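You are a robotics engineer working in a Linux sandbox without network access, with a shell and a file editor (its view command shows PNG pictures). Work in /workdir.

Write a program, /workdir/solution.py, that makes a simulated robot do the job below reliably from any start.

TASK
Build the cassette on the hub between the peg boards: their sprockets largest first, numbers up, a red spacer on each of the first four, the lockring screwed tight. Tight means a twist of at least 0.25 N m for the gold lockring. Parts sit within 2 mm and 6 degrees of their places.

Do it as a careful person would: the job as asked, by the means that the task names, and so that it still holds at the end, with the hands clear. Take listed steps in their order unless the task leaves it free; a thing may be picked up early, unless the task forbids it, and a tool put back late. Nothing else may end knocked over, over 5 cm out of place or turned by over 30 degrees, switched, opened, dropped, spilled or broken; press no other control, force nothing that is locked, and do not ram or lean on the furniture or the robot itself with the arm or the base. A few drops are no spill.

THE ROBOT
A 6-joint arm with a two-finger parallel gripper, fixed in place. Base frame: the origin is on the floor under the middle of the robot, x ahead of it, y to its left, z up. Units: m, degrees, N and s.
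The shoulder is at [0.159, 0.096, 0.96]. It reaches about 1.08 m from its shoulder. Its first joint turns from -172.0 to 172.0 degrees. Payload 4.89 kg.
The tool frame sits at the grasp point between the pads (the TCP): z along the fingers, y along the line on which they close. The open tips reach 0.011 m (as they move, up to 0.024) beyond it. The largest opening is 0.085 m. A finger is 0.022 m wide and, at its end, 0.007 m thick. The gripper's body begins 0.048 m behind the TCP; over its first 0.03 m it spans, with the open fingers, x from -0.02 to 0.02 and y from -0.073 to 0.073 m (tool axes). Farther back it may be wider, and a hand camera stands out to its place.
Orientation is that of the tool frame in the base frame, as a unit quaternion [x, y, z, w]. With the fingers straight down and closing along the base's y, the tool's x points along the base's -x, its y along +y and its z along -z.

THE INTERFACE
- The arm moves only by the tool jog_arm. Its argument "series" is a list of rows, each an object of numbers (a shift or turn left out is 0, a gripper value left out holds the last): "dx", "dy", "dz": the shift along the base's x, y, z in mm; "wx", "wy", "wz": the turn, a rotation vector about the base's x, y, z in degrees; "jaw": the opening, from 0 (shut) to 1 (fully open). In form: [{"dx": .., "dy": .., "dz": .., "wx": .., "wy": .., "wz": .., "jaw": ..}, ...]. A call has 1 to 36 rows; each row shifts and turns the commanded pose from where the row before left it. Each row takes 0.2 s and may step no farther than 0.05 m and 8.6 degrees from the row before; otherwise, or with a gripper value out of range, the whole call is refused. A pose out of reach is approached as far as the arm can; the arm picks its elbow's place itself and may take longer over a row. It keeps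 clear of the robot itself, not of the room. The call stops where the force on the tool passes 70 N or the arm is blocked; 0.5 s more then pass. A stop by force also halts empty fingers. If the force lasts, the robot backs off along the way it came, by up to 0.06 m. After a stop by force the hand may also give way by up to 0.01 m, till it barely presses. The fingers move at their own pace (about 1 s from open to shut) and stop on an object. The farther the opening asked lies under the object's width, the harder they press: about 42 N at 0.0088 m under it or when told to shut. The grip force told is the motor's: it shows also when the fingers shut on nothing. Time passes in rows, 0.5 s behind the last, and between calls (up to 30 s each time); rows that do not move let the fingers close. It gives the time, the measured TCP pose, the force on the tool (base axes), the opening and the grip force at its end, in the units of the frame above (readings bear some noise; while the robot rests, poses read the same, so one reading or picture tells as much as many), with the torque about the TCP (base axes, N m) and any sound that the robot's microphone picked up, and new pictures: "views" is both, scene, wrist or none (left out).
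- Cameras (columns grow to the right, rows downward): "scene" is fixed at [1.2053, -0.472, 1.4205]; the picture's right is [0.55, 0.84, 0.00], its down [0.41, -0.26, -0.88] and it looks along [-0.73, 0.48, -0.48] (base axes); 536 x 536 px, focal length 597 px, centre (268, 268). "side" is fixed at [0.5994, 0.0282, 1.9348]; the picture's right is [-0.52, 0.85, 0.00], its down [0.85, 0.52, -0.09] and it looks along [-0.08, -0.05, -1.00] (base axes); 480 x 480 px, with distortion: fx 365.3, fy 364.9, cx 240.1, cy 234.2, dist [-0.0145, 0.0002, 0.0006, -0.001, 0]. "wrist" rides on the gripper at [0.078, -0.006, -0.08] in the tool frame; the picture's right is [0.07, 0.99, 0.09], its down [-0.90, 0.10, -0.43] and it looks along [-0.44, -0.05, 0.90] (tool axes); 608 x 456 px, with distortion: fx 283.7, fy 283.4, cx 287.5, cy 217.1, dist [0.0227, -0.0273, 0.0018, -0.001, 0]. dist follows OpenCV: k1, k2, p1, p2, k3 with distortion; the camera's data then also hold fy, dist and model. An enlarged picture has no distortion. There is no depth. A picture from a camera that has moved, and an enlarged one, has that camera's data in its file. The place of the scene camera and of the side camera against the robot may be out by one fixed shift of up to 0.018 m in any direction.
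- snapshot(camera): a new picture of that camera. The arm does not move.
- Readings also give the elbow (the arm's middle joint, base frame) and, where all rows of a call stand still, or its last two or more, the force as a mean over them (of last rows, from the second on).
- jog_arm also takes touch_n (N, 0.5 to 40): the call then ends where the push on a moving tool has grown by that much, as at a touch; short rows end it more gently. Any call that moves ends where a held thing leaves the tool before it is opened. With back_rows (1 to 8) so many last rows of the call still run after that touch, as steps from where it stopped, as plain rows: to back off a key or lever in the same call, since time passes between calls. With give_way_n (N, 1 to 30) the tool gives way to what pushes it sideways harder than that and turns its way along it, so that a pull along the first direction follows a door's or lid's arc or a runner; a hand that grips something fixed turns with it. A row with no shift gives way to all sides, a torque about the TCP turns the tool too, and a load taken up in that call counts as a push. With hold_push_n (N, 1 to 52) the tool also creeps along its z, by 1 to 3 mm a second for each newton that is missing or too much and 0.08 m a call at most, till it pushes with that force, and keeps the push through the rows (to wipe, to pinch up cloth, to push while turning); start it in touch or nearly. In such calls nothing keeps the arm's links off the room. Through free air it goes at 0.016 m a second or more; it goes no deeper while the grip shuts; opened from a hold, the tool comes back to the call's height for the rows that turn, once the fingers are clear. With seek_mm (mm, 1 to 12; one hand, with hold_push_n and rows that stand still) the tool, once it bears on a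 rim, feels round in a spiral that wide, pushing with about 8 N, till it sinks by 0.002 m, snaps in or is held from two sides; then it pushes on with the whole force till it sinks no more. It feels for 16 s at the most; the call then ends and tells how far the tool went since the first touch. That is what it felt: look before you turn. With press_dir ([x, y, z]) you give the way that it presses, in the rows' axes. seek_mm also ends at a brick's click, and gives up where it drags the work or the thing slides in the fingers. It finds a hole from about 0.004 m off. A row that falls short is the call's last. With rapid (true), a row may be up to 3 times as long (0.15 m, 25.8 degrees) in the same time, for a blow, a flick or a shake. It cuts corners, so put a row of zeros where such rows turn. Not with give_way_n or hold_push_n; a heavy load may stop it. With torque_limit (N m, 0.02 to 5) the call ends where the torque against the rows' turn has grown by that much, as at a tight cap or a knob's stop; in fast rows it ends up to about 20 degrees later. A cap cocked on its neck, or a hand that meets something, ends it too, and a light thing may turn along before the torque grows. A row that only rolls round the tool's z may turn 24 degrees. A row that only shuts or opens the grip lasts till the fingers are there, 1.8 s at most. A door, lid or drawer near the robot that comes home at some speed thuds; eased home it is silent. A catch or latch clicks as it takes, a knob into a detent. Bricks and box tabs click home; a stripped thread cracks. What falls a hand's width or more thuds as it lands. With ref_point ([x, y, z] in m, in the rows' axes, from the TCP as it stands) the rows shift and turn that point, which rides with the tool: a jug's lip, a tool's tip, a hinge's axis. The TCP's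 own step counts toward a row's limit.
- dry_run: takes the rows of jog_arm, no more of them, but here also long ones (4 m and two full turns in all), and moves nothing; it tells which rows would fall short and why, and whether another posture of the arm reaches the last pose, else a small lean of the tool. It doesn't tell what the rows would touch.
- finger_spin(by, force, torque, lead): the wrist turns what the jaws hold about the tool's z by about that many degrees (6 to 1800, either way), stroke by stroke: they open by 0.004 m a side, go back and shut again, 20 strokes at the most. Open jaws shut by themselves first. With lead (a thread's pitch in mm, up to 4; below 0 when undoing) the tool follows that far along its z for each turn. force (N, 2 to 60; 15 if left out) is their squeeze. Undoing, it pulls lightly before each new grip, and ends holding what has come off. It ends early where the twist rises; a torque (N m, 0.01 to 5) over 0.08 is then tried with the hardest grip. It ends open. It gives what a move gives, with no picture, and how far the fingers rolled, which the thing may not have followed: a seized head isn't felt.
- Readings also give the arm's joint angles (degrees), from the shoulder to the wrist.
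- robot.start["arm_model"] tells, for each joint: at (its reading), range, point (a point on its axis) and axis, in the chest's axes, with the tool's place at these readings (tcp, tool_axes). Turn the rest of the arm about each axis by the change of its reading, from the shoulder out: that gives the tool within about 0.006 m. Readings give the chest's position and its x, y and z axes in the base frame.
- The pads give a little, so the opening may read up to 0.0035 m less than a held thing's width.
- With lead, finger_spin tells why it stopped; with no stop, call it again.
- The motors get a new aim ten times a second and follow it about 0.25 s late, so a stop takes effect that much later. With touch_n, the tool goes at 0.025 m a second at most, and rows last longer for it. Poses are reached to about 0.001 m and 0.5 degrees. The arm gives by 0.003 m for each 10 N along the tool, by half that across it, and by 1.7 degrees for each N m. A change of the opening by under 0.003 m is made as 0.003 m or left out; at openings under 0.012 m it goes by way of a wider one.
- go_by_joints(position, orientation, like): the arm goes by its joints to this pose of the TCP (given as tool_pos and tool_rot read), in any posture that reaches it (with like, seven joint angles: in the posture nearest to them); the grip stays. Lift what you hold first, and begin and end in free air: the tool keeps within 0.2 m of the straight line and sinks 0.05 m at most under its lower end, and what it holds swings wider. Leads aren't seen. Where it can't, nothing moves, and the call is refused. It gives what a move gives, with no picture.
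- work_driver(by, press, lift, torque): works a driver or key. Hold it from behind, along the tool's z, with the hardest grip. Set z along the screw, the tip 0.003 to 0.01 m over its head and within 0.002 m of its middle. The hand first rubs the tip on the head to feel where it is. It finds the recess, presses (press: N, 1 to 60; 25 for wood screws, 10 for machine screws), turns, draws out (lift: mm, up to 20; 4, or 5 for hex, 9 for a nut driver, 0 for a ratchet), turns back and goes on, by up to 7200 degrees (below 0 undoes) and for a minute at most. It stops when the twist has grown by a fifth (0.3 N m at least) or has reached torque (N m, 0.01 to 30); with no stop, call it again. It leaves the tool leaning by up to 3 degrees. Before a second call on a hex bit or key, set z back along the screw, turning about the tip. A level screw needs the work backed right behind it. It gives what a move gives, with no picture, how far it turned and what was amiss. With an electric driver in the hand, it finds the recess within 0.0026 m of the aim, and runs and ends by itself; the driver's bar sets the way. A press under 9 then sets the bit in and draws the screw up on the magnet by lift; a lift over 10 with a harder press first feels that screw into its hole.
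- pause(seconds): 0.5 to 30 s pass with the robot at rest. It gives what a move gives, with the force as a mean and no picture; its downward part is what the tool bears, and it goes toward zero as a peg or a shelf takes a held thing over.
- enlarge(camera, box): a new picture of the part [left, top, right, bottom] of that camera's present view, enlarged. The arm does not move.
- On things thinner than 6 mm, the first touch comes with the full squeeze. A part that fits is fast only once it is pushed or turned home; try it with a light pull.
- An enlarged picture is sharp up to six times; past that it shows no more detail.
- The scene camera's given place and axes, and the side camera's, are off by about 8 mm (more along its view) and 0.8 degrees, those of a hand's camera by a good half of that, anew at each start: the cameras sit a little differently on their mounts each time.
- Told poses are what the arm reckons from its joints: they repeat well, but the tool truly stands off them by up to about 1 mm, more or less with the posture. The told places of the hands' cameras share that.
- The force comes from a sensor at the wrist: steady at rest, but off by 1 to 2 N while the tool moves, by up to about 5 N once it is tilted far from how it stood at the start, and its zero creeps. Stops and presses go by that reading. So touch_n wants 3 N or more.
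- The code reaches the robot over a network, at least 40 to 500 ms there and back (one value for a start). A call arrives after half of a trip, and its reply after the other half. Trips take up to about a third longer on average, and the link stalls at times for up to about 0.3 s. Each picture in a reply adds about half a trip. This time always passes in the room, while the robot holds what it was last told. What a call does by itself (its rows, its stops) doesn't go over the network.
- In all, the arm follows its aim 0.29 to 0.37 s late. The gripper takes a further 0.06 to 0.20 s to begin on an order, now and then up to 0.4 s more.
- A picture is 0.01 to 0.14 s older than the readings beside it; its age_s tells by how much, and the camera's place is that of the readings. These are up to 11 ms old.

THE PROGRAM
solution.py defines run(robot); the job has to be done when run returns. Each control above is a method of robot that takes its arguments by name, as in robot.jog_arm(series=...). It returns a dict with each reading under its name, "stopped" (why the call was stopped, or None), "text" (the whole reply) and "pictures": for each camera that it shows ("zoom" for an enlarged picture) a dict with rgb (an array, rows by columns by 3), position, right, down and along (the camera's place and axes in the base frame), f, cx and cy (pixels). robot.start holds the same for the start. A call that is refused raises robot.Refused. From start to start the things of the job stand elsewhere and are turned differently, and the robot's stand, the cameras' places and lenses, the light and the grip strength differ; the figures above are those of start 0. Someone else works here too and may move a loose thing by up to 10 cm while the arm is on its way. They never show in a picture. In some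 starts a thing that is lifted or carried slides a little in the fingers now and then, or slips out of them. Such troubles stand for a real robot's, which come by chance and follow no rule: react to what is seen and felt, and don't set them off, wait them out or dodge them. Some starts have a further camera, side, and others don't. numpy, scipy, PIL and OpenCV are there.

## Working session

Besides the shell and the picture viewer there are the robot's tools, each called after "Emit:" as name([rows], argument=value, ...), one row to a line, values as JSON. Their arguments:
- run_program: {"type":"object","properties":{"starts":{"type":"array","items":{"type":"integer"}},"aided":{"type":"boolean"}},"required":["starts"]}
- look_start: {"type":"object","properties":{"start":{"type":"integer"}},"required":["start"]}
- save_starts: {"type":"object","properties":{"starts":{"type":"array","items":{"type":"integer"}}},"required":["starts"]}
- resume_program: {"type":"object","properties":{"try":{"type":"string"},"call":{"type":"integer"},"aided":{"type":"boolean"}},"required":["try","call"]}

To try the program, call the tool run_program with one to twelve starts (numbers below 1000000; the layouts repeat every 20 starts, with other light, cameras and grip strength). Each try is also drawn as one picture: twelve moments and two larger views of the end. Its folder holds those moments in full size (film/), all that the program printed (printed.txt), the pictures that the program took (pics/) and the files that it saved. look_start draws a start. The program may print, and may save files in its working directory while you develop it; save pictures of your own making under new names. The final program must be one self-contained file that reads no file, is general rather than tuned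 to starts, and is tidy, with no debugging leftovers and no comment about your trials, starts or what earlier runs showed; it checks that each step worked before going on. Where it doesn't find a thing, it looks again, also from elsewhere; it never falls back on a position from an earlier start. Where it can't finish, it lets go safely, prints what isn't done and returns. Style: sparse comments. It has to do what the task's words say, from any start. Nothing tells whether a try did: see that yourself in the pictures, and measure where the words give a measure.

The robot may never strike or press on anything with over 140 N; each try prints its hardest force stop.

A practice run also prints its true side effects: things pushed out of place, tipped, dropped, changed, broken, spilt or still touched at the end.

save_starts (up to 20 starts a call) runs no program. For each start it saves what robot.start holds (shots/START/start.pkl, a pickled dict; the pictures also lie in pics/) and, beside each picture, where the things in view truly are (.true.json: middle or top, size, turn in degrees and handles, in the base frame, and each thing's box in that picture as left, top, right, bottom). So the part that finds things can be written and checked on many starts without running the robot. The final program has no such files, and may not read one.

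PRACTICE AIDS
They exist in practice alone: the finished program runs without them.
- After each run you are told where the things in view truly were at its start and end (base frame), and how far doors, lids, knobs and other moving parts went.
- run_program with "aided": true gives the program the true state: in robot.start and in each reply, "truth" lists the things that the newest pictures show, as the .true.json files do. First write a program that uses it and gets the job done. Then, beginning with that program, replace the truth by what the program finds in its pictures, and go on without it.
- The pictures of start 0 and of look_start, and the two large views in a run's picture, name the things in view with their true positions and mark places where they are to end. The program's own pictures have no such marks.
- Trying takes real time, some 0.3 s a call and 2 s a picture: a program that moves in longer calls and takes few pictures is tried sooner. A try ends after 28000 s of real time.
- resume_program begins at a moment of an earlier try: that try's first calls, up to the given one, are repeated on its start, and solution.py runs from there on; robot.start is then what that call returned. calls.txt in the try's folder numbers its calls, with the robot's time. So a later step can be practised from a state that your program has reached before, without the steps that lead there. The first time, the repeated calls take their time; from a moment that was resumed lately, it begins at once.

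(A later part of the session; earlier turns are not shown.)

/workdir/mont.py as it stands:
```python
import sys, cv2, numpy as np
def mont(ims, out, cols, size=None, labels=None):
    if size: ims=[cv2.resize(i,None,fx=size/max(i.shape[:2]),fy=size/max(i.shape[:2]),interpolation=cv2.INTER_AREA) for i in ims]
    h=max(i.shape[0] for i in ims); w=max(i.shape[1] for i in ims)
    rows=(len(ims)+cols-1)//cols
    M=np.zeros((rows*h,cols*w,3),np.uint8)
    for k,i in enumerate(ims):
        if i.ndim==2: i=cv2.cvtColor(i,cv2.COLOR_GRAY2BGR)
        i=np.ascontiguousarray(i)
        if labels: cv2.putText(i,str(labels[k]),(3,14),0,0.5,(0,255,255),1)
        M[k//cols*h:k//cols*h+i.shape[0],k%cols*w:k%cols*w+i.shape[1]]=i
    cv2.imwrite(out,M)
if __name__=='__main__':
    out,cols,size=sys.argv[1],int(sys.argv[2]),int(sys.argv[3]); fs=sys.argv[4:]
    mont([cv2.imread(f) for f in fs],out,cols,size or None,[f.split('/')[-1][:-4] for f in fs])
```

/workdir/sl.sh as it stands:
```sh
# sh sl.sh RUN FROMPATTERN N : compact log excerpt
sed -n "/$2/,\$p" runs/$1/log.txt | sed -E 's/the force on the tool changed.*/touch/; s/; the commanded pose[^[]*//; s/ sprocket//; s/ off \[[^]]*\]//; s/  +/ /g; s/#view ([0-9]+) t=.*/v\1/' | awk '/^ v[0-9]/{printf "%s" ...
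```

Emit:
run_program(starts=[20,21,22,23,24,25,26,27,29,31,32,36])

```text
start 20: the program ran to its end; ended at 1299 s after 493 calls; force stops 0; side effects: none; picture: runs/020_start20/film.png
truly, at the start (base frame, m): twenty-one tooth sprocket middle [0.629, 0.256, 0.932], turned -96.0 degrees; red cassette spacer middle [0.532, 0.153, 0.906], turned 89.0 degrees; nineteen tooth sprocket middle [0.742, -0.341, 0.932], turned -68.0 degrees; red cassette spacer middle [0.547, 0.078, 0.906], turned 75.0 degrees; seventeen tooth sprocket middle [0.647, 0.129, 0.905], turned 91.0 degrees; red cassette spacer middle [0.631, -0.356, 0.906], turned -80.0 degrees; fifteen tooth sprocket middle [0.714, -0.21, 0.905], turned -76.0 degrees; red cassette spacer middle [0.619, -0.271, 0.906], turned -81.0 degrees; thirteen tooth sprocket middle [0.521, 0.237, 0.905], turned -87.0 degrees; eleven tooth sprocket middle [0.607, -0.197, 0.907], turned 112.0 degrees; gold lockring middle [0.56, -0.078, 0.891], turned -121.0 degrees; peg board middle [0.585, 0.17, 0.909], turned -81.0 degrees
truly, at the end (base frame, m): twenty-one tooth sprocket middle [0.675, -0.019, 0.961], turned -121.0 degrees; red cassette spacer middle [0.675, -0.019, 0.975], turned 90.0 degrees; nineteen tooth sprocket middle [0.674, -0.019, 0.967], turned -81.0 degrees; red cassette spacer middle [0.675, -0.019, 0.98], turned 75.0 degrees; seventeen tooth sprocket middle [0.675, -0.019, 0.972], turned 119.0 degrees; red cassette spacer middle [0.674, -0.019, 0.964], turned -128.0 degrees; fifteen tooth sprocket middle [0.675, -0.019, 0.977], turned -80.0 degrees; red cassette spacer middle [0.674, -0.019, 0.969], turned -79.0 degrees; thirteen tooth sprocket middle [0.674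, -0.019, 0.982], turned -81.0 degrees; eleven tooth sprocket middle [0.674, -0.019, 0.986], turned 119.0 degrees; gold lockring middle [0.675, -0.019, 0.994], turned -136.0 degrees; peg board middle [0.585, 0.17, 0.909], turned -81.0 degrees; greasy cog middle [0.833, 0.066, 0.889], turned -151.0 degrees; peg board middle [0.675, -0.271, 0.909], turned -81.0 degrees; greasy chain middle [0.873, -0.083, 0.891], turned -11.0 degrees; greasy cog middle [0.818, 0.165, 0.889], turned -171.0 degrees
truly, parts that move: rim gauge arm turns from 0 (shut) to 60 (open) degrees: 60 at the start, 60 to 60 on the way, 60 at the end; rim gauge feeler slides from 0 (shut) to 6 (open) mm: -0 at the start, -0 to -0 on the way, -0 at the end; spares top drawer slides from 0 (shut) to 420 (open) mm: 0 at the start, 0 to 0 on the way, 0 at the end; hub bearing slides from 0 (shut) to 7 (open) mm: 0 at the start, 0 to 0 on the way, 0 at the end; spares fourth drawer slides from 0 (shut) to 420 (open) mm: 0 at the start, 0 to 0 on the way, 0 at the end
The cassette is built and its lockring is tight.

start 21: the program ran to its end; ended at 1701 s after 565 calls; force stops 0; side effects: none; picture: runs/020_start21/film.png
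truly, at the start (base frame, m): twenty-one tooth sprocket middle [0.686, -0.038, 0.928], turned 77.0 degrees; red cassette spacer middle [0.504, -0.632, 0.902], turned 76.0 degrees; nineteen tooth sprocket middle [0.612, -0.64, 0.928], turned 80.0 degrees; red cassette spacer middle [0.557, -0.195, 0.902], turned -86.0 degrees; seventeen tooth sprocket middle [0.63, -0.509, 0.901], turned 103.0 degrees; red cassette spacer middle [0.522, -0.472, 0.902], turned -110.0 degrees; fifteen tooth sprocket middle [0.669, -0.17, 0.901], turned 93.0 degrees; red cassette spacer middle [0.517, -0.544, 0.902], turned -99.0 degrees; thirteen tooth sprocket middle [0.574, -0.032, 0.901], turned -94.0 degrees; eleven tooth sprocket middle [0.566, -0.114, 0.903], turned -94.0 degrees; gold lockring middle [0.516, -0.335, 0.887], turned 176.0 degrees; peg board middle [0.622, -0.115, 0.905], turned -96.0 degrees; rim gauge arm middle [0.877, -0.03, 1.017], turned to 60.0 degrees (shut 0.0, open 60.0); greasy cog middle [0.815, -0.173, 0.884], turned 174.0 degrees
truly, at the end (base frame, m): 
truly, parts that move: rim gauge arm turns from 0 (shut) to 60 (open) degrees: 60 at the start, 60 to 60 on the way, 60 at the end; spares top drawer slides from 0 (shut) to 420 (open) mm: 0 at the start, 0 to 0 on the way, 0 at the end; hub bearing slides from 0 (shut) to 7 (open) mm: 0 at the start, 0 to 0 on the way, 0 at the end; spares fourth drawer slides from 0 (shut) to 420 (open) mm: 0 at the start, 0 to 0 on the way, 0 at the end
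gave up: the spacer could not be put in its place
gave up: the lockring could not be put in its place
The cassette is built and its lockring is tight.

start 22: the program ran to its end; ended at 2185 s after 560 calls; force stops 0; side effects: cassette cog19 on the floor; picture: runs/020_start22/film.png
truly, at the start (base frame, m): twenty-one tooth sprocket middle [0.723, -0.432, 0.918], turned 78.0 degrees; red cassette spacer middle [0.563, 0.055, 0.893], turned -80.0 degrees; nineteen tooth sprocket middle [0.688, 0.092, 0.918], turned -97.0 degrees; red cassette spacer middle [0.541, -0.018, 0.893], turned 99.0 degrees; seventeen tooth sprocket middle [0.692, -0.308, 0.892], turned -92.0 degrees; red cassette spacer middle [0.586, -0.305, 0.893], turned -91.0 degrees; fifteen tooth sprocket middle [0.644, -0.025, 0.892], turned 116.0 degrees; red cassette spacer middle [0.619, -0.453, 0.893], turned -96.0 degrees; thirteen tooth sprocket middle [0.59, 0.13, 0.892], turned -101.0 degrees; eleven tooth sprocket middle [0.606, -0.38, 0.894], turned 115.0 degrees; gold lockring middle [0.573, -0.144, 0.879], turned 152.0 degrees; peg board middle [0.615, 0.043, 0.896], turned -109.0 degrees; rim gauge arm middle [0.836, 0.155, 1.009], turned to 60.0 degrees (shut 0.0, open 60.0); greasy cog middle [0.814, 0.0, 0.876], turned -170.0 degrees; greasy cog middle [0.831, -0.098, 0.876], turned -150.0 degrees; peg board middle [0.655, -0.372, 0.896], turned -77.0 degrees
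truly, at the end (base frame, m): twenty-one tooth sprocket middle [0.674, -0.187, 0.946], turned 80.0 degrees; red cassette spacer middle [0.674, -0.186, 0.957], turned -31.0 degrees; nineteen tooth sprocket middle [0.332, -0.248, -0.008], turned 164.0 degrees; red cassette spacer middle [0.674, -0.186, 0.962], turned 104.0 degrees; seventeen tooth sprocket middle [0.674, -0.187, 0.954], turned -121.0 degrees; red cassette spacer middle [0.674, -0.187, 0.949], turned -91.0 degrees; fifteen tooth sprocket middle [0.674, -0.186, 0.959], turned 120.0 degrees; red cassette spacer middle [0.674, -0.186, 0.952], turned -100.0 degrees; thirteen tooth sprocket middle [0.674, -0.186, 0.964], turned 120.0 degrees; eleven tooth sprocket middle [0.674, -0.186, 0.968], turned 121.0 degrees; gold lockring middle [0.674, -0.186, 0.977], turned 69.0 degrees; peg board middle [0.655, -0.372, 0.896], turned -77.0 degrees; peg board middle [0.615, 0.043, 0.896], turned -109.0 degrees; greasy cog middle [0.831, -0.098, 0.876], turned -150.0 degrees; greasy chain middle [0.853, -0.226, 0.878], turned 10.0 degrees; greasy cog middle [0.814, 0.0, 0.876], turned -170.0 degrees
truly, parts that move: rim gauge arm turns from 0 (shut) to 60 (open) degrees: 60 at the start, 60 to 60 on the way, 60 at the end; bare wheel turns from 0 (shut) to 360 (open) degrees: -0 at the start, -0 to -0 on the way, -0 at the end; spares third drawer slides from 0 (shut) to 420 (open) mm: 56.3 at the start, 56.3 to 56.3 on the way, 56.3 at the end
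gave up: the 19T sprocket was not found
The cassette is built and its lockring is tight.

start 23: the program ran to its end; ended at 809 s after 379 calls; force stops 0; side effects: none; picture: runs/020_start23/film.png
truly, at the start (base frame, m): twenty-one tooth sprocket middle [0.555, 0.046, 0.925], turned 102.0 degrees; red cassette spacer middle [0.447, -0.034, 0.899], turned -98.0 degrees; nineteen tooth sprocket middle [0.569, -0.517, 0.925], turned -105.0 degrees; red cassette spacer middle [0.445, -0.103, 0.899], turned 101.0 degrees; seventeen tooth sprocket middle [0.549, -0.083, 0.899], turned -82.0 degrees; red cassette spacer middle [0.474, -0.545, 0.899], turned -67.0 degrees; fifteen tooth sprocket middle [0.54, -0.398, 0.899], turned -83.0 degrees; red cassette spacer middle [0.455, -0.468, 0.899], turned -103.0 degrees; thirteen tooth sprocket middle [0.45, 0.045, 0.899], turned -81.0 degrees; eleven tooth sprocket middle [0.436, -0.389, 0.9], turned 109.0 degrees; gold lockring middle [0.405, -0.241, 0.886], turned -112.0 degrees; peg board middle [0.498, -0.027, 0.903], turned -91.0 degrees; rim gauge arm middle [0.747, 0.027, 1.016], turned to 60.0 degrees (shut 0.0, open 60.0)
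truly, at the end (base frame, m): twenty-one tooth sprocket middle [0.522, -0.276, 0.952], turned 109.0 degrees; red cassette spacer middle [0.522, -0.276, 0.965], turned -99.0 degrees; nineteen tooth sprocket middle [0.522, -0.276, 0.957], turned -92.0 degrees; red cassette spacer middle [0.522, -0.276, 0.97], turned -162.0 degrees; seventeen tooth sprocket middle [0.522, -0.276, 0.962], turned -131.0 degrees; red cassette spacer middle [0.522, -0.276, 0.96], turned -69.0 degrees; fifteen tooth sprocket middle [0.522, -0.276, 0.967], turned -91.0 degrees; red cassette spacer middle [0.522, -0.276, 0.955], turned -62.0 degrees; thirteen tooth sprocket middle [0.522, -0.276, 0.972], turned -92.0 degrees; eleven tooth sprocket middle [0.522, -0.276, 0.976], turned 108.0 degrees; gold lockring middle [0.522, -0.276, 0.983], turned -107.0 degrees; peg board middle [0.504, -0.46, 0.903], turned -77.0 degrees; greasy chain middle [0.69, -0.35, 0.885], turned 179.0 degrees; greasy cog middle [0.693, -0.22, 0.883], turned -161.0 degrees; peg board middle [0.5, -0.029, 0.903], turned -91.0 degrees; greasy cog middle [0.696, -0.12, 0.884], turned 179.0 degrees
truly, parts that move: rim gauge arm turns from 0 (shut) to 60 (open) degrees: 60 at the start, 60 to 60 on the way, 60 at the end; spares top drawer slides from 0 (shut) to 420 (open) mm: 0 at the start, 0 to 0 on the way, 0 at the end; spares fourth drawer slides from 0 (shut) to 420 (open) mm: 44.1 at the start, 44.1 to 44.1 on the way, 44.1 at the end
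The cassette is built and its lockring is tight.

start 24: the program ran to its end; ended at 1214 s after 434 calls; force stops 0; side effects: none; picture: runs/020_start24/film.png
truly, at the start (base frame, m): twenty-one tooth sprocket middle [0.552, -0.542, 0.936], turned 96.0 degrees; red cassette spacer middle [0.517, 0.039, 0.909], turned -100.0 degrees; nineteen tooth sprocket middle [0.619, 0.124, 0.936], turned 69.0 degrees; red cassette spacer middle [0.519, -0.041, 0.909], turned -93.0 degrees; seventeen tooth sprocket middle [0.584, -0.419, 0.909], turned 100.0 degrees; red cassette spacer middle [0.494, -0.366, 0.909], turned 72.0 degrees; fifteen tooth sprocket middle [0.628, -0.004, 0.909], turned -108.0 degrees; red cassette spacer middle [0.446, -0.517, 0.909], turned -105.0 degrees; thirteen tooth sprocket middle [0.518, 0.125, 0.909], turned -80.0 degrees; eleven tooth sprocket middle [0.472, -0.436, 0.91], turned 72.0 degrees; gold lockring middle [0.498, -0.257, 0.895], turned 177.0 degrees; rim gauge arm middle [0.818, 0.071, 1.025], turned to 60.0 degrees (shut 0.0, open 60.0); peg board middle [0.57, 0.047, 0.913], turned -89.0 degrees; greasy cog middle [0.759, -0.073, 0.892], turned -4.0 degrees; greasy cog middle [0.751, -0.173, 0.892], turned -164.0 degrees; bare wheel middle [0.957, 0.152, 1.226], turned to -0.0 degrees (shut 0.0, open 360.0)
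truly, at the end (base frame, m): twenty-one tooth sprocket middle [0.577, -0.219, 0.965], turned 105.0 degrees; red cassette spacer middle [0.577, -0.219, 0.978], turned 15.0 degrees; nineteen tooth sprocket middle [0.577, -0.219, 0.97], turned 25.0 degrees; red cassette spacer middle [0.577, -0.219, 0.983], turned -174.0 degrees; seventeen tooth sprocket middle [0.577, -0.219, 0.975], turned 106.0 degrees; red cassette spacer middle [0.577, -0.219, 0.967], turned 76.0 degrees; fifteen tooth sprocket middle [0.577, -0.219, 0.98], turned 65.0 degrees; red cassette spacer middle [0.577, -0.219, 0.973], turned -105.0 degrees; thirteen tooth sprocket middle [0.577, -0.219, 0.985], turned 25.0 degrees; eleven tooth sprocket middle [0.577, -0.219, 0.989], turned 65.0 degrees; gold lockring middle [0.577, -0.219, 0.997], turned 142.0 degrees; greasy cog middle [0.751, -0.173, 0.892], turned -164.0 degrees; peg board middle [0.521, -0.457, 0.913], turned -105.0 degrees; peg board middle [0.577, 0.041, 0.913], turned -81.0 degrees; greasy chain middle [0.765, -0.348, 0.894], turned 168.0 degrees; greasy cog middle [0.759, -0.073, 0.892], turned -4.0 degrees
truly, parts that move: rim gauge arm turns from 0 (shut) to 60 (open) degrees: 60 at the start, 60 to 60 on the way, 60 at the end; bare wheel turns from 0 (shut) to 360 (open) degrees: -0 at the start, -0 to -0 on the way, -0 at the end; ultrasonic bath start key slides from 0 (shut) to 3 (open) mm: -0 at the start, -0 to -0 on the way, -0 at the end; spares top drawer slides from 0 (shut) to 420 (open) mm: 0 at the start, 0 to 0 on the way, 0 at the end; spares fourth drawer slides from 0 (shut) to 420 (open) mm: 54 at the start, 54 to 54 on the way, 54 at the end
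The cassette is built and its lockring is tight.

start 25: the program ran to its end; ended at 951 s after 360 calls; force stops 0; side effects: none; picture: runs/020_start25/film.png
truly, at the start (base frame, m): twenty-one tooth sprocket middle [0.797, -0.444, 0.937], turned -89.0 degrees; red cassette spacer middle [0.627, 0.003, 0.912], turned 90.0 degrees; nineteen tooth sprocket middle [0.718, 0.161, 0.937], turned -112.0 degrees; red cassette spacer middle [0.693, -0.424, 0.912], turned -81.0 degrees; seventeen tooth sprocket middle [0.73, 0.036, 0.911], turned -98.0 degrees; red cassette spacer middle [0.714, -0.269, 0.912], turned -113.0 degrees; fifteen tooth sprocket middle [0.818, -0.315, 0.911], turned 108.0 degrees; red cassette spacer middle [0.708, -0.345, 0.912], turned -87.0 degrees; thirteen tooth sprocket middle [0.618, 0.154, 0.911], turned -89.0 degrees; eleven tooth sprocket middle [0.625, 0.079, 0.913], turned -93.0 degrees; gold lockring middle [0.659, -0.111, 0.898], turned 110.0 degrees
truly, at the end (base frame, m): twenty-one tooth sprocket middle [0.735, -0.118, 0.966], turned 0.0 degrees; red cassette spacer middle [0.735, -0.118, 0.983], turned 90.0 degrees; nineteen tooth sprocket middle [0.735, -0.118, 0.971], turned -121.0 degrees; red cassette spacer middle [0.735, -0.118, 0.973], turned -145.0 degrees; seventeen tooth sprocket middle [0.735, -0.118, 0.976], turned -121.0 degrees; red cassette spacer middle [0.735, -0.118, 0.968], turned -112.0 degrees; fifteen tooth sprocket middle [0.735, -0.118, 0.981], turned -1.0 degrees; red cassette spacer middle [0.735, -0.118, 0.978], turned -87.0 degrees; thirteen tooth sprocket middle [0.735, -0.118, 0.986], turned -81.0 degrees; eleven tooth sprocket middle [0.735, -0.118,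 0.989], turned -121.0 degrees; gold lockring middle [0.735, -0.118, 0.997], turned 102.0 degrees; peg board middle [0.674, 0.084, 0.915], turned -85.0 degrees; greasy cog middle [0.893, -0.032, 0.895], turned -151.0 degrees; greasy chain middle [0.914, -0.16, 0.897], turned -171.0 degrees; peg board middle [0.757, -0.36, 0.915], turned -98.0 degrees; greasy cog middle [0.877, 0.067, 0.895], turned -171.0 degrees
truly, parts that move: rim gauge arm turns from 0 (shut) to 60 (open) degrees: 60 at the start, 60 to 60 on the way, 60 at the end; hub bearing slides from 0 (shut) to 8 (open) mm: 0 at the start, 0 to 0 on the way, 0 at the end; spares top drawer slides from 0 (shut) to 420 (open) mm: 0 at the start, 0 to 0 on the way, 0 at the end
The cassette is built and its lockring is tight.

start 26: the program ran to its end; ended at 911 s after 345 calls; force stops 0; side effects: none; picture: runs/020_start26/film.png
truly, at the start (base frame, m): twenty-one tooth sprocket middle [0.71, 0.15, 0.936], turned -90.0 degrees; red cassette spacer middle [0.594, 0.082, 0.91], turned 114.0 degrees; nineteen tooth sprocket middle [0.74, -0.375, 0.936], turned 58.0 degrees; red cassette spacer middle [0.58, 0.001, 0.91], turned 81.0 degrees; seventeen tooth sprocket middle [0.696, 0.019, 0.909], turned 100.0 degrees; red cassette spacer middle [0.633, -0.217, 0.91], turned 66.0 degrees; fifteen tooth sprocket middle [0.735, -0.247, 0.909], turned -70.0 degrees; red cassette spacer middle [0.628, -0.297, 0.91], turned -53.0 degrees; thirteen tooth sprocket middle [0.6, 0.16, 0.909], turned 79.0 degrees; eleven tooth sprocket middle [0.632, -0.382, 0.911], turned -104.0 degrees; gold lockring middle [0.589, -0.128, 0.895], turned -142.0 degrees; peg board middle [0.647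, 0.076, 0.914], turned -96.0 degrees
truly, at the end (base frame, m): twenty-one tooth sprocket middle [0.689, -0.11, 0.966], turned -89.0 degrees; red cassette spacer middle [0.689, -0.11, 0.979], turned 137.0 degrees; nineteen tooth sprocket middle [0.689, -0.11, 0.971], turned 111.0 degrees; red cassette spacer middle [0.689, -0.11, 0.984], turned 80.0 degrees; seventeen tooth sprocket middle [0.689, -0.11, 0.976], turned 111.0 degrees; red cassette spacer middle [0.689, -0.11, 0.968], turned 68.0 degrees; fifteen tooth sprocket middle [0.689, -0.11, 0.981], turned -89.0 degrees; red cassette spacer middle [0.689, -0.11, 0.974], turned -50.0 degrees; thirteen tooth sprocket middle [0.689, -0.11, 0.987], turned 31.0 degrees; eleven tooth sprocket middle [0.689, -0.11, 0.99], turned -88.0 degrees; gold lockring middle [0.689, -0.11, 0.998], turned -67.0 degrees; peg board middle [0.648, 0.071, 0.914], turned -95.0 degrees; peg board middle [0.685, -0.3, 0.914], turned -90.0 degrees; greasy chain middle [0.861, -0.176, 0.894], turned -179.0 degrees; greasy cog middle [0.858, -0.046, 0.892], turned -159.0 degrees; greasy cog middle [0.855, 0.054, 0.893], turned -179.0 degrees
truly, parts that move: rim gauge arm turns from 0 (shut) to 60 (open) degrees: 60 at the start, 60 to 60 on the way, 60 at the end; spares top drawer slides from 0 (shut) to 420 (open) mm: 0 at the start, 0 to 0 on the way, 0 at the end; hub bearing slides from 0 (shut) to 8 (open) mm: 0 at the start, 0 to 0 on the way, 0 at the end; spares fourth drawer slides from 0 (shut) to 420 (open) mm: 50.6 at the start, 50.6 to 50.6 on the way, 50.6 at the end
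The cassette is built and its lockring is tight.

start 27: the program ran to its end; ended at 983 s after 407 calls; force stops 0; side effects: none; picture: runs/020_start27/film.png
truly, at the start (base frame, m): twenty-one tooth sprocket middle [0.667, -0.322, 0.92], turned 118.0 degrees; red cassette spacer middle [0.453, 0.127, 0.893], turned -87.0 degrees; nineteen tooth sprocket middle [0.52, 0.253, 0.92], turned 93.0 degrees; red cassette spacer middle [0.49, 0.053, 0.893], turned -65.0 degrees; seventeen tooth sprocket middle [0.625, -0.2, 0.893], turned -49.0 degrees; red cassette spacer middle [0.515, -0.203, 0.893], turned 96.0 degrees; fifteen tooth sprocket middle [0.571, 0.13, 0.893], turned -59.0 degrees; red cassette spacer middle [0.536, -0.278, 0.893], turned 101.0 degrees; thirteen tooth sprocket middle [0.42, 0.207, 0.893], turned 128.0 degrees; eleven tooth sprocket middle [0.562, -0.356, 0.894], turned -68.0 degrees; gold lockring middle [0.46, -0.075, 0.879], turned 119.0 degrees; rim gauge arm middle [0.694, 0.305, 1.009], turned to 60.0 degrees (shut 0.0, open 60.0); rim gauge feeler middle [0.744, 0.352, 1.01], slid to -0.0 (shut 0.0, open 0.006); peg board middle [0.504, 0.156, 0.897], turned -64.0 degrees; bare wheel middle [0.801, 0.425, 1.21], turned to -0.0 degrees (shut 0.0, open 360.0); greasy cog middle [0.682, 0.149, 0.876], turned -166.0 degrees
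truly, at the end (base frame, m): twenty-one tooth sprocket middle [0.555, -0.046, 0.949], turned 124.0 degrees; red cassette spacer middle [0.554, -0.046, 0.963], turned -87.0 degrees; nineteen tooth sprocket middle [0.554, -0.046, 0.955], turned 124.0 degrees; red cassette spacer middle [0.555, -0.046, 0.968], turned -68.0 degrees; seventeen tooth sprocket middle [0.554, -0.047, 0.96], turned 4.0 degrees; red cassette spacer middle [0.555, -0.046, 0.952], turned 24.0 degrees; fifteen tooth sprocket middle [0.555, -0.046, 0.965], turned -38.0 degrees; red cassette spacer middle [0.555, -0.046, 0.957], turned 103.0 degrees; thirteen tooth sprocket middle [0.555, -0.046, 0.97], turned 123.0 degrees; eleven tooth sprocket middle [0.554, -0.047, 0.974], turned -77.0 degrees; gold lockring middle [0.555, -0.046, 0.982], turned -35.0 degrees; peg board middle [0.504, 0.155, 0.897], turned -65.0 degrees; greasy cog middle [0.706, 0.052, 0.876], turned -146.0 degrees; greasy chain middle [0.736, -0.075, 0.878], turned -166.0 degrees; peg board middle [0.593, -0.266, 0.897], turned -73.0 degrees; greasy cog middle [0.682, 0.149, 0.876], turned -166.0 degrees
truly, parts that move: rim gauge arm turns from 0 (shut) to 60 (open) degrees: 60 at the start, 60 to 60 on the way, 60 at the end; rim gauge feeler slides from 0 (shut) to 6 (open) mm: -0 at the start, -0 to -0 on the way, -0 at the end; bare wheel turns from 0 (shut) to 360 (open) degrees: -0 at the start, -0 to -0 on the way, -0 at the end; spares top drawer slides from 0 (shut) to 420 (open) mm: 0 at the start, 0 to 0 on the way, 0 at the end; wax pot switch turns from -24 (shut) to 24 (open) degrees: -24 at the start, -24 to -24 on the way, -24 at the end
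The cassette is built and its lockring is tight.

start 29: the program ran to its end; ended at 825 s after 342 calls; force stops 0; side effects: none; picture: runs/020_start29/film.png
truly, at the start (base frame, m): twenty-one tooth sprocket middle [0.658, -0.13, 0.939], turned -102.0 degrees; red cassette spacer middle [0.534, -0.19, 0.912], turned -102.0 degrees; nineteen tooth sprocket middle [0.552, -0.676, 0.939], turned -110.0 degrees; red cassette spacer middle [0.517, -0.268, 0.912], turned -102.0 degrees; seventeen tooth sprocket middle [0.63, -0.261, 0.912], turned -102.0 degrees; red cassette spacer middle [0.505, -0.486, 0.912], turned -110.0 degrees; fifteen tooth sprocket middle [0.597, -0.55, 0.912], turned -110.0 degrees; red cassette spacer middle [0.478, -0.56, 0.912], turned -110.0 degrees; thirteen tooth sprocket middle [0.551, -0.108, 0.912], turned -102.0 degrees; eleven tooth sprocket middle [0.45, -0.64, 0.913], turned -110.0 degrees; gold lockring middle [0.503, -0.369, 0.898], turned -76.0 degrees; rim gauge arm middle [0.85, -0.114, 1.027], turned to 60.0 degrees (shut 0.0, open 60.0); peg board middle [0.588, -0.196, 0.916], turned -102.0 degrees; bare wheel middle [0.993, -0.041, 1.229], turned to -0.0 degrees (shut 0.0, open 360.0)
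truly, at the end (base frame, m): twenty-one tooth sprocket middle [0.593, -0.39, 0.969], turned -98.0 degrees; red cassette spacer middle [0.593, -0.39, 0.982], turned -107.0 degrees; nineteen tooth sprocket middle [0.593, -0.391, 0.975], turned -97.0 degrees; red cassette spacer middle [0.593, -0.39, 0.988], turned -47.0 degrees; seventeen tooth sprocket middle [0.593, -0.391, 0.98], turned 22.0 degrees; red cassette spacer middle [0.593, -0.39, 0.972], turned 165.0 degrees; fifteen tooth sprocket middle [0.593, -0.391, 0.985], turned -98.0 degrees; red cassette spacer middle [0.593, -0.391, 0.977], turned -105.0 degrees; thirteen tooth sprocket middle [0.593, -0.391, 0.99], turned -98.0 degrees; eleven tooth sprocket middle [0.593, -0.39, 0.994], turned -98.0 degrees; gold lockring middle [0.593, -0.391, 1.002], turned -73.0 degrees; peg board middle [0.528, -0.583, 0.916], turned -110.0 degrees; peg board middle [0.584, -0.196, 0.916], turned -104.0 degrees; greasy chain middle [0.752, -0.483, 0.896], turned 172.0 degrees; greasy cog middle [0.77, -0.354, 0.895], turned 12.0 degrees; greasy cog middle [0.783, -0.255, 0.895], turned 172.0 degrees
truly, parts that move: rim gauge arm turns from 0 (shut) to 60 (open) degrees: 60 at the start, 60 to 60 on the way, 60 at the end; bare wheel turns from 0 (shut) to 360 (open) degrees: -0 at the start, -0 to -0 on the way, -0 at the end; spares top drawer slides from 0 (shut) to 420 (open) mm: 56.7 at the start, 56.7 to 56.7 on the way, 56.7 at the end; spares fourth drawer slides from 0 (shut) to 420 (open) mm: 53.3 at the start, 53.3 to 53.3 on the way, 53.3 at the end
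The cassette is built and its lockring is tight.

start 31: the program ran to its end; ended at 1474 s after 505 calls; force stops 0; side effects: none; picture: runs/020_start31/film.png
truly, at the start (base frame, m): twenty-one tooth sprocket middle [0.513, -0.048, 0.921], turned 97.0 degrees; red cassette spacer middle [0.413, -0.125, 0.896], turned 95.0 degrees; nineteen tooth sprocket middle [0.515, -0.173, 0.895], turned -92.0 degrees; red cassette spacer middle [0.41, -0.203, 0.896], turned 101.0 degrees; seventeen tooth sprocket middle [0.507, -0.466, 0.895], turned -85.0 degrees; red cassette spacer middle [0.428, -0.604, 0.896], turned -93.0 degrees; fifteen tooth sprocket middle [0.528, -0.583, 0.921], turned -64.0 degrees; red cassette spacer middle [0.41, -0.522, 0.896], turned 116.0 degrees; thirteen tooth sprocket middle [0.407, -0.053, 0.895], turned 98.0 degrees; eleven tooth sprocket middle [0.4, -0.451, 0.897], turned 90.0 degrees; gold lockring middle [0.399, -0.348, 0.882], turned 179.0 degrees; peg board middle [0.462, -0.122, 0.899], turned -88.0 degrees; rim gauge arm middle [0.74, -0.02, 1.012], turned to 60.0 degrees (shut 0.0, open 60.0); greasy cog middle [0.668, -0.262, 0.88], turned -166.0 degrees; greasy cog middle [0.678, -0.163, 0.88], turned 174.0 degrees; greasy chain middle [0.636, -0.427, 0.881], turned 38.0 degrees
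truly, at the end (base frame, m): 
truly, parts that move: rim gauge arm turns from 0 (shut) to 60 (open) degrees: 60 at the start, 60 to 60 on the way, 60 at the end; bare wheel turns from 0 (shut) to 360 (open) degrees: -0 at the start, -0 to -0 on the way, -0 at the end; wax pot switch turns from -24 (shut) to 24 (open) degrees: -24 at the start, -24 to -24 on the way, -24 at the end
gave up: the 13T sprocket was not found
gave up: the lockring could not be put in its place
The cassette is built and its lockring is tight.

start 32: the program ran to its end; ended at 1727 s after 537 calls; force stops 0; side effects: cassette lock on the floor; picture: runs/020_start32/film.png
truly, at the start (base frame, m): twenty-one tooth sprocket middle [0.578, 0.156, 0.925], turned 91.0 degrees; red cassette spacer middle [0.493, -0.02, 0.898], turned -86.0 degrees; nineteen tooth sprocket middle [0.599, 0.027, 0.898], turned 135.0 degrees; red cassette spacer middle [0.537, -0.483, 0.898], turned -73.0 degrees; seventeen tooth sprocket middle [0.636, -0.341, 0.898], turned 95.0 degrees; red cassette spacer middle [0.524, -0.325, 0.898], turned -79.0 degrees; fifteen tooth sprocket middle [0.641, -0.477, 0.925], turned 77.0 degrees; red cassette spacer middle [0.529, -0.402, 0.898], turned -69.0 degrees; thirteen tooth sprocket middle [0.469, 0.14, 0.898], turned -45.0 degrees; eleven tooth sprocket middle [0.486, 0.057, 0.899], turned -46.0 degrees; gold lockring middle [0.531, -0.09, 0.884], turned 158.0 degrees; rim gauge arm middle [0.764, 0.157, 1.014], turned to 60.0 degrees (shut 0.0, open 60.0); peg board middle [0.535, 0.07, 0.902], turned -81.0 degrees; greasy cog middle [0.735, 0.004, 0.881], turned -173.0 degrees; bare wheel middle [0.884, 0.264, 1.215], turned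 to -0.0 degrees (shut 0.0, open 360.0); greasy cog middle [0.747, -0.096, 0.882], turned 27.0 degrees
truly, at the end (base frame, m): twenty-one tooth sprocket middle [0.586, -0.176, 0.954], turned 117.0 degrees; red cassette spacer middle [0.586, -0.176, 0.972], turned -86.0 degrees; nineteen tooth sprocket middle [0.586, -0.176, 0.959], turned 77.0 degrees; red cassette spacer middle [0.586, -0.176, 0.962], turned -76.0 degrees; seventeen tooth sprocket middle [0.586, -0.176, 0.964], turned 117.0 degrees; red cassette spacer middle [0.586, -0.176, 0.956], turned -75.0 degrees; fifteen tooth sprocket middle [0.586, -0.176, 0.969], turned 77.0 degrees; red cassette spacer middle [0.586, -0.176, 0.967], turned -93.0 degrees; thirteen tooth sprocket middle [0.586, -0.176, 0.975], turned -3.0 degrees; eleven tooth sprocket middle [0.586, -0.176, 0.978], turned -43.0 degrees; gold lockring middle [-0.189, -0.285, 0.015], turned -121.0 degrees; peg board middle [0.554, 0.046, 0.902], turned -79.0 degrees; greasy cog middle [0.747, -0.096, 0.882], turned 27.0 degrees; peg board middle [0.584, -0.4, 0.902], turned -86.0 degrees; greasy chain middle [0.763, -0.225, 0.883], turned -173.0 degrees; greasy cog middle [0.735, 0.004, 0.881], turned -173.0 degrees
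truly, parts that move: rim gauge arm turns from 0 (shut) to 60 (open) degrees: 60 at the start, 60 to 60 on the way, 60 at the end; bare wheel turns from 0 (shut) to 360 (open) degrees: -0 at the start, -0 to -0 on the way, -0 at the end; hub bearing slides from 0 (shut) to 7 (open) mm: 0 at the start, 0 to 0 on the way, 0 at the end
gave up: the lockring was not found
The cassette is built and its lockring is tight.

start 36: the program ran to its end; ended at 1425 s after 475 calls; force stops 0; side effects: none; picture: runs/020_start36/film.png
truly, at the start (base frame, m): twenty-one tooth sprocket middle [0.742, 0.076, 0.924], turned -78.0 degrees; red cassette spacer middle [0.65, -0.02, 0.899], turned -85.0 degrees; nineteen tooth sprocket middle [0.764, -0.051, 0.898], turned -70.0 degrees; red cassette spacer middle [0.662, -0.091, 0.899], turned 93.0 degrees; seventeen tooth sprocket middle [0.68, -0.437, 0.898], turned 108.0 degrees; red cassette spacer middle [0.581, -0.409, 0.899], turned -92.0 degrees; fifteen tooth sprocket middle [0.685, -0.557, 0.924], turned -81.0 degrees; red cassette spacer middle [0.578, -0.483, 0.899], turned -87.0 degrees; thirteen tooth sprocket middle [0.637, 0.06, 0.898], turned 110.0 degrees; eleven tooth sprocket middle [0.578, -0.557, 0.9], turned 111.0 degrees; gold lockring middle [0.579, -0.193, 0.885], turned 74.0 degrees
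truly, at the end (base frame, m): twenty-one tooth sprocket middle [0.689, -0.234, 0.952], turned -89.0 degrees; red cassette spacer middle [0.689, -0.234, 0.959], turned -84.0 degrees; nineteen tooth sprocket middle [0.689, -0.234, 0.956], turned -89.0 degrees; red cassette spacer middle [0.689, -0.234, 0.964], turned 93.0 degrees; seventeen tooth sprocket middle [0.689, -0.234, 0.961], turned -9.0 degrees; red cassette spacer middle [0.689, -0.234, 0.954], turned -166.0 degrees; fifteen tooth sprocket middle [0.689, -0.234, 0.966], turned -88.0 degrees; red cassette spacer middle [0.689, -0.234, 0.969], turned -109.0 degrees; thirteen tooth sprocket middle [0.69, -0.234, 0.971], turned 111.0 degrees; eleven tooth sprocket middle [0.69, -0.234, 0.975], turned 111.0 degrees; gold lockring middle [0.689, -0.234, 0.983], turned -48.0 degrees; greasy chain middle [0.861, -0.3, 0.884], turned -179.0 degrees; greasy cog middle [0.858, -0.17, 0.882], turned -159.0 degrees; peg board middle [0.702, -0.007, 0.902], turned -80.0 degrees; peg board middle [0.631, -0.485, 0.902], turned -90.0 degrees; greasy cog middle [0.856, -0.07, 0.883], turned -179.0 degrees
truly, parts that move: rim gauge arm turns from 0 (shut) to 60 (open) degrees: 60 at the start, 60 to 60 on the way, 60 at the end; bare wheel turns from 0 (shut) to 360 (open) degrees: -0 at the start, -0 to -0 on the way, -0 at the end; spares fourth drawer slides from 0 (shut) to 420 (open) mm: 0 at the start, 0 to 0 on the way, 0 at the end
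The cassette is built and its lockring is tight.
```

```bash
cd /workdir; python3 dr.py 020; grep -H LAG runs/020_*/log.txt | cut -c6-150 | head -5
```

```text
== 020_start20
   spa 13/20 v38 [-17,-128,8] t13 s.84 miss
   loc 3/12 SP FL v116 [-100,-120,11] t0 s.96 FL left FL*2
   ok: 17Tz24t0 spaz25t0
== 020_start21
   spa 1/13 v38 [-108,-165,22] t32 s.87 unseen mv*8 FAIL
   spa 3/12 v96 [-71,112,22] t33 s.88 touch mv unseen
   loc 2/11 v133 [-102,-9,18] t0 s.73 FAIL
   ok: 17Tz8t10
== 020_start22
   19T 14/15 v44 [-62,16,11] t15 s.90 unseen LOST
   spa 12/16 v112 [-43,80,3] t0 s.91 land
   13T 16/19 SP FL v142 [-19,67,9] t17 s.78 FL
   loc 1/11 FL v177 [-83,8,10] t0 s.97 FL
   ok: 
== 020_start23
   spa 9/13 v38 [-28,-77,10] t0 s.87 left
   ok: 17Tz9t0 spaz8t15 locz17t0
== 020_start24
   loc 5/10 SP FL v118 [-86,13,11] t0 s.96 FL
   ok: 19Tz10t0 spaz9t18 13Tz22t27
== 020_start25
   ok: 21Tz32t36 spaz21t32 15Tz7t9 11Tz13t0 locz17t0
== 020_start26
   ok: 19Tz10t0 spaz13t6 13Tz18t16 locz18t0
== 020_start27
   loc 7/11 SP FL v103 [-110,-15,11] t0 s.97 FL
   ok: spaz97t46 17Tz10t0 spaz24t0
== 020_start29
   ok: spaz11t25 17Tz17t21 spaz13t6 locz18t0
== 020_start31
   loc 5/10 v137 [-118,-18,17] t0 s.73 touch*5 FAIL
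   ok: 19Tz22t0 spaz10t0
== 020_start32
   19T 10/14 v42 [7,77,10] t12 s.77 miss*2
   13T 4/19 v90 [-99,282,10] t0 s.74 left
   loc 9/10 LOST
   ok: spaz21t30
== 020_start36
   17T 12/13 v60 [-95,-104,2] t0 s.82 land
   loc 9/11 SP FL v131 [-87,25,10] t0 s.96 FL land FL
   ok: spaz9t20 spaz3t0
020_start20/log.txt:   LAG [ 0.68 -0.02  3.49] [ 0.02 -0.17 -0.  ] [-1.28 -0.6   6.19] 0 9
020_start21/log.txt:   LAG [0.93 1.47 7.35] [ 0.34  0.42 -0.06] [ 2.87  0.01 13.21] 0 24
020_start21/log.txt:   LAG [0.63 1.37 7.15] [ 0.34  0.3  -0.06] [ 2.24 -0.3  13.59] 0 3
020_start21/log.txt:   LAG [ 1.25 -0.83  6.74] [0.27 0.19 0.19] [ 6.6  -0.66 14.51] 0 24
020_start21/log.txt:   LAG [-2.06 -1.93  6.51] [0.05 0.74 0.25] [-4.62 -0.17 11.49] 0 22
```

```bash
cd /workdir && echo 31; sh sl.sh 020_start31 'DONE 15T' 26 | cut -c1-135; echo 22; sh sl.sh 020_start22 '#view 44 ' 14 | cut -c1-135; echo 21;  sh sl.sh 020_start21 '#view 38 ' 24 | cut -c1-135
```

```text
31
DONE 15T
 v74spacer seen 0.81 [ 405.82 -202.21 896.44] tilt 0.57 yaw -0.01 True
 grasp 0.00 depth 7.98 heading 0.00 tilt 0.57 ground 7.24
 v75spacer seen 0.76 [ 405.55 -202.21 896.93] tilt 0.50 yaw -0.01 True
 at [-0.18 -0.4 0.12] [ 0.1 0. -0.5] room 8.53
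 shut 39.20 expect 39.87 [ 0.22 -0.1 -0.13] 30.90
 NOTE 532.60 heard: thud
 v76 hand 0.67 [-1.75 0.57 0.36] [ 7.61 21.24 0.49] w 38.90 vs hub [ 1.78 0.62 19.15] 22.12 F [ 0.17 0.08 -0.52]
 v77 hand 0.70 [-0.04 0.01 0.03] [-0.01 0.04 0.01] w 38.90 vs hub [ 0.17 -0.81 5.78] 0.33 F [-0.37 0.32 -0.37]
 down 2.86 [ 0.02 -0.29 -0.26] [-0.42 0.3 -0.31]
 v78spacer seen 0.87 [ 494.18 -305.95 967.22] tilt 0.22 yaw -0.29 True
 seat [ 0.24 0.03 -0.23] 0.22 15.46
DONE spacer
 v7913T seen 0.13 [391.22 -64.82 883.26] tilt 36.25 yaw 99.13 False
 v8013T seen 0.10 [395.19 -68.24 896.52] tilt 9.21 yaw 115.68 False
 v8113T seen 0.13 [394.92 -70.46 874.29] tilt 28.71 yaw 115.34 False
SEARCH 13T
 v8213T seen 0.27 [ 489.94 -303.22 965.27] tilt 3.38 yaw 82.54 False
 v8313T seen 0.27 [ 492.01 -309.28 962.12] tilt 2.72 yaw -44.03 False
 v8413T seen 0.28 [ 490.09 -300.85 968.22] tilt 4.46 yaw 167.85 True
 v85sightings []
 v86sightings []
 v87sightings [('13T', 0.36, 632, -559, 893), ('13T', 0.34, 598, -666, 925), ('13T', 0.33, 399, -448, 893), ('13T', 0.32, 597, -433, 93
 v8813T seen 0.35 [ 636.21 -548.39 894.38] tilt 30.46 yaw 11.77 True
 v8913T seen 0.35 [ 599.33 -665.02 919.32] tilt 35.87 yaw -172.64 True
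 v9013T seen 0.24 [ 401.14 -450.61 898.45] tilt 27.63 yaw 2.77 True
22
 v4419T seen 0.90 [ 611.86 -169.72 881.38] tilt 15.02 yaw -150.14 True
 lugs 0.86; ink 2.11; grasp 31.83 depth 5.93 heading -14.61 tilt 7.17 ground -0.97
 v4519T seen 0.78 [ 612.1 -169.92 882.1 ] tilt 14.94 yaw -150.13 True
 lugs 0.74; ink 1.88; at [-0.57 0.61 -1.22] [ 0.7 -0.1 1.3] room 9.00
 shut 71.60 expect 71.80 [0.43 1.82 3.02] 29.60
 v46 hand 0.25 [ 6.19 -1.78 28.71] [ 67.12 -20.66 -133.37] w 71.20 vs hub [-9.09 -4.64 -7.61] 35.64 F [2.85 0.69 0.89]
TROUBLE the 19T is not seen in the fingers [ 2.82 0.41 29.49] 71.20
 NOTE 335.40 stopped in row 12: the held thing left the tool
 NOTE 339.60 heard: thud | stopped in row 17: touch
 v4719T seen 0.15 [ 657.52 -164.39 866. ] tilt 18.08 yaw -146.65 False
 v4819T seen 0.19 [ 685.82 -182.93 891.27] tilt 39.54 yaw -127.80 True
 v4919T seen 0.14 [ 650.79 -163.88 885.71] tilt 17.48 yaw -146.96 False
SEARCH 19T
 v5019T seen 0.29 [ 676.08 -183.79 954.29] tilt 9.22 yaw 103.95 True
21
 v38spacer seen 0.87 [ 522.07 -480.8 899.62] tilt 32.41 yaw -0.81 True
 grasp 40.46 depth 10.24 heading 89.46 tilt 12.64 ground 7.23
 v39spacer seen 0.81 [ 522.05 -480.56 899.74] tilt 31.72 yaw -0.80 True
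 at [-0.09 -0.08 -0.28] [-0.1 0.2 1.5] room 8.93
 shut 43.50 expect 42.27 [-0.4 0. 2.86] 33.30
 LAG [0.93 1.47 7.35] [ 0.34 0.42 -0.06] [ 2.87 0.01 13.21] 0 24
 v40 hand 0.19 [-12.96 1. 0.23] [-22.96 -2.92 -7.63] w 43.20 vs hub [13.09 2.36 22.86] 24.13 F [ 2.87 0.01 13.21]
TROUBLE the spacer is not seen in the fingers [ 5.16 1.43 39.19] 43.20
 LAG [0.63 1.37 7.15] [ 0.34 0.3 -0.06] [ 2.24 -0.3 13.59] 0 3
 v41spacer seen 0.94 [ 524.79 -521.37 889.35] tilt 0.41 yaw -1.54 True
 grasp 54.37 depth 3.29 heading 74.97 tilt 9.89 ground 7.64
 v42spacer seen 0.46 [ 524.6 -520.98 889.33] tilt 0.25 yaw -1.54 True
TROUBLE the spacer has moved [-104.45 -206.09 -61.88] 52.90
 v43spacer seen 0.72 [ 524.6 -521.11 889.19] tilt 0.26 yaw -1.47 True
 grasp 54.37 depth 3.29 heading 74.98 tilt 10.00 ground 7.53
 v44spacer seen 0.45 [ 524.77 -521.2 889.19] tilt 0.36 yaw -1.46 True
TROUBLE the spacer has moved [-105.49 -205.71 -62. ] 52.90
 v45spacer seen 0.71 [ 524.85 -521.21 888.85] tilt 0.20 yaw -1.46 True
 grasp 54.37 depth 3.29 heading 74.98 tilt 10.01 ground 7.20
 v46spacer seen 0.46 [ 524.75 -521.24 889.48] tilt 0.34 yaw -1.46 True
TROUBLE the spacer has moved [-105.59 -205.89 -62.06] 52.90
 v47spacer seen 0.72 [ 524.75 -521.14 889.13] tilt 0.24 yaw -1.46 True
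 grasp 54.37 depth 3.29 heading 74.98 tilt 10.00 ground 7.48
 v48spacer seen 0.45 [ 524.7 -521.2 889.14] tilt 0.39 yaw -1.46 True
```

```bash
cd /workdir && z(){ ls runs/$1/pics/*_zoom.png | sort -t/ -k4 -n | sed -n "$(($2+1))p"; }; python3 mont.py view/a.png 3 480 $(z 020_start31 76) $(z 020_start31 79) $(z 020_start31 85) $(z 020_start22 45) $(z 020_start22 46) $(z 020_start21 39) $(z 020_start21 40) $(z 020_start21 42) $(ls runs/020_start31/film/*.png | tail -1); grep -E "thud|DROP|13T.*seen 0.[5-9]" runs/020_start31/log.txt | cut -c1-110
```

```text
13T sprocket seen 0.74 [408.41 -53.87 895.56] off [-0.3  -0.52  2.39] tilt 0.25 yaw 98.04 True
DROP 19T sprocket 1 of 11
DROP spacer 4 of 13
   NOTE 532.60 heard: thud
DROP lockring 5 of 10
   NOTE 1200.30 heard: thud
```

View /workdir/view/a.png

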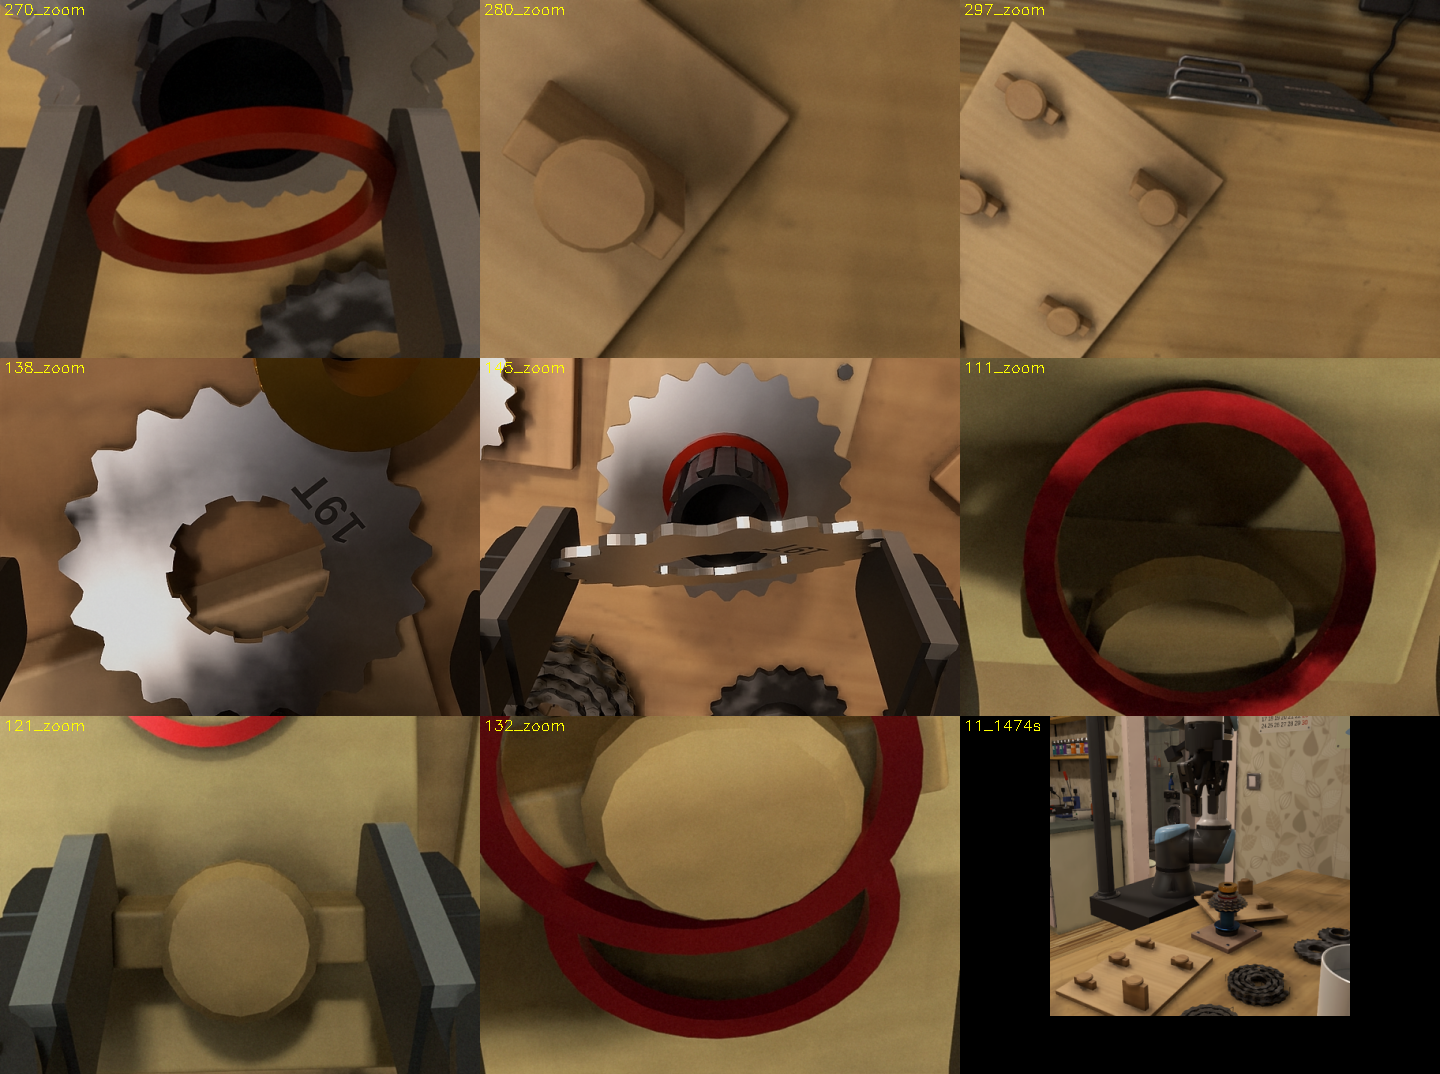

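```bash
cd /workdir && z(){ ls runs/$1/pics/*_zoom.png | sort -t/ -k4 -n | sed -n "$(($2+1))p"; }; ls runs/020_start31/film/; python3 mont.py view/a.png 3 480 $(z 020_start31 74) $(z 020_start31 75) $(z 020_start31 78) $(ls runs/020_start31/film/*.png | sed -n '4,5p') $(z 020_start31 92); sed -n 258,272p runs/020_start31/calls.txt | cut -c1-150
```

```text
00_0s.png
01_51s.png
02_90s.png
03_142s.png
04_237s.png
05_347s.png
06_439s.png
07_608s.png
08_855s.png
09_1087s.png
10_1270s.png
11_1474s.png
258 656.3 s jog_arm
259 656.6 s enlarge
260 687.9 s jog_arm
261 694.1 s jog_arm
262 694.3 s enlarge
263 696.2 s enlarge
264 706.0 s enlarge
265 716.0 s enlarge
266 725.7 s enlarge
267 736.3 s jog_arm
268 741.9 s jog_arm
269 742.1 s enlarge
270 744.0 s enlarge
271 753.7 s enlarge
272 764.5 s jog_arm
```

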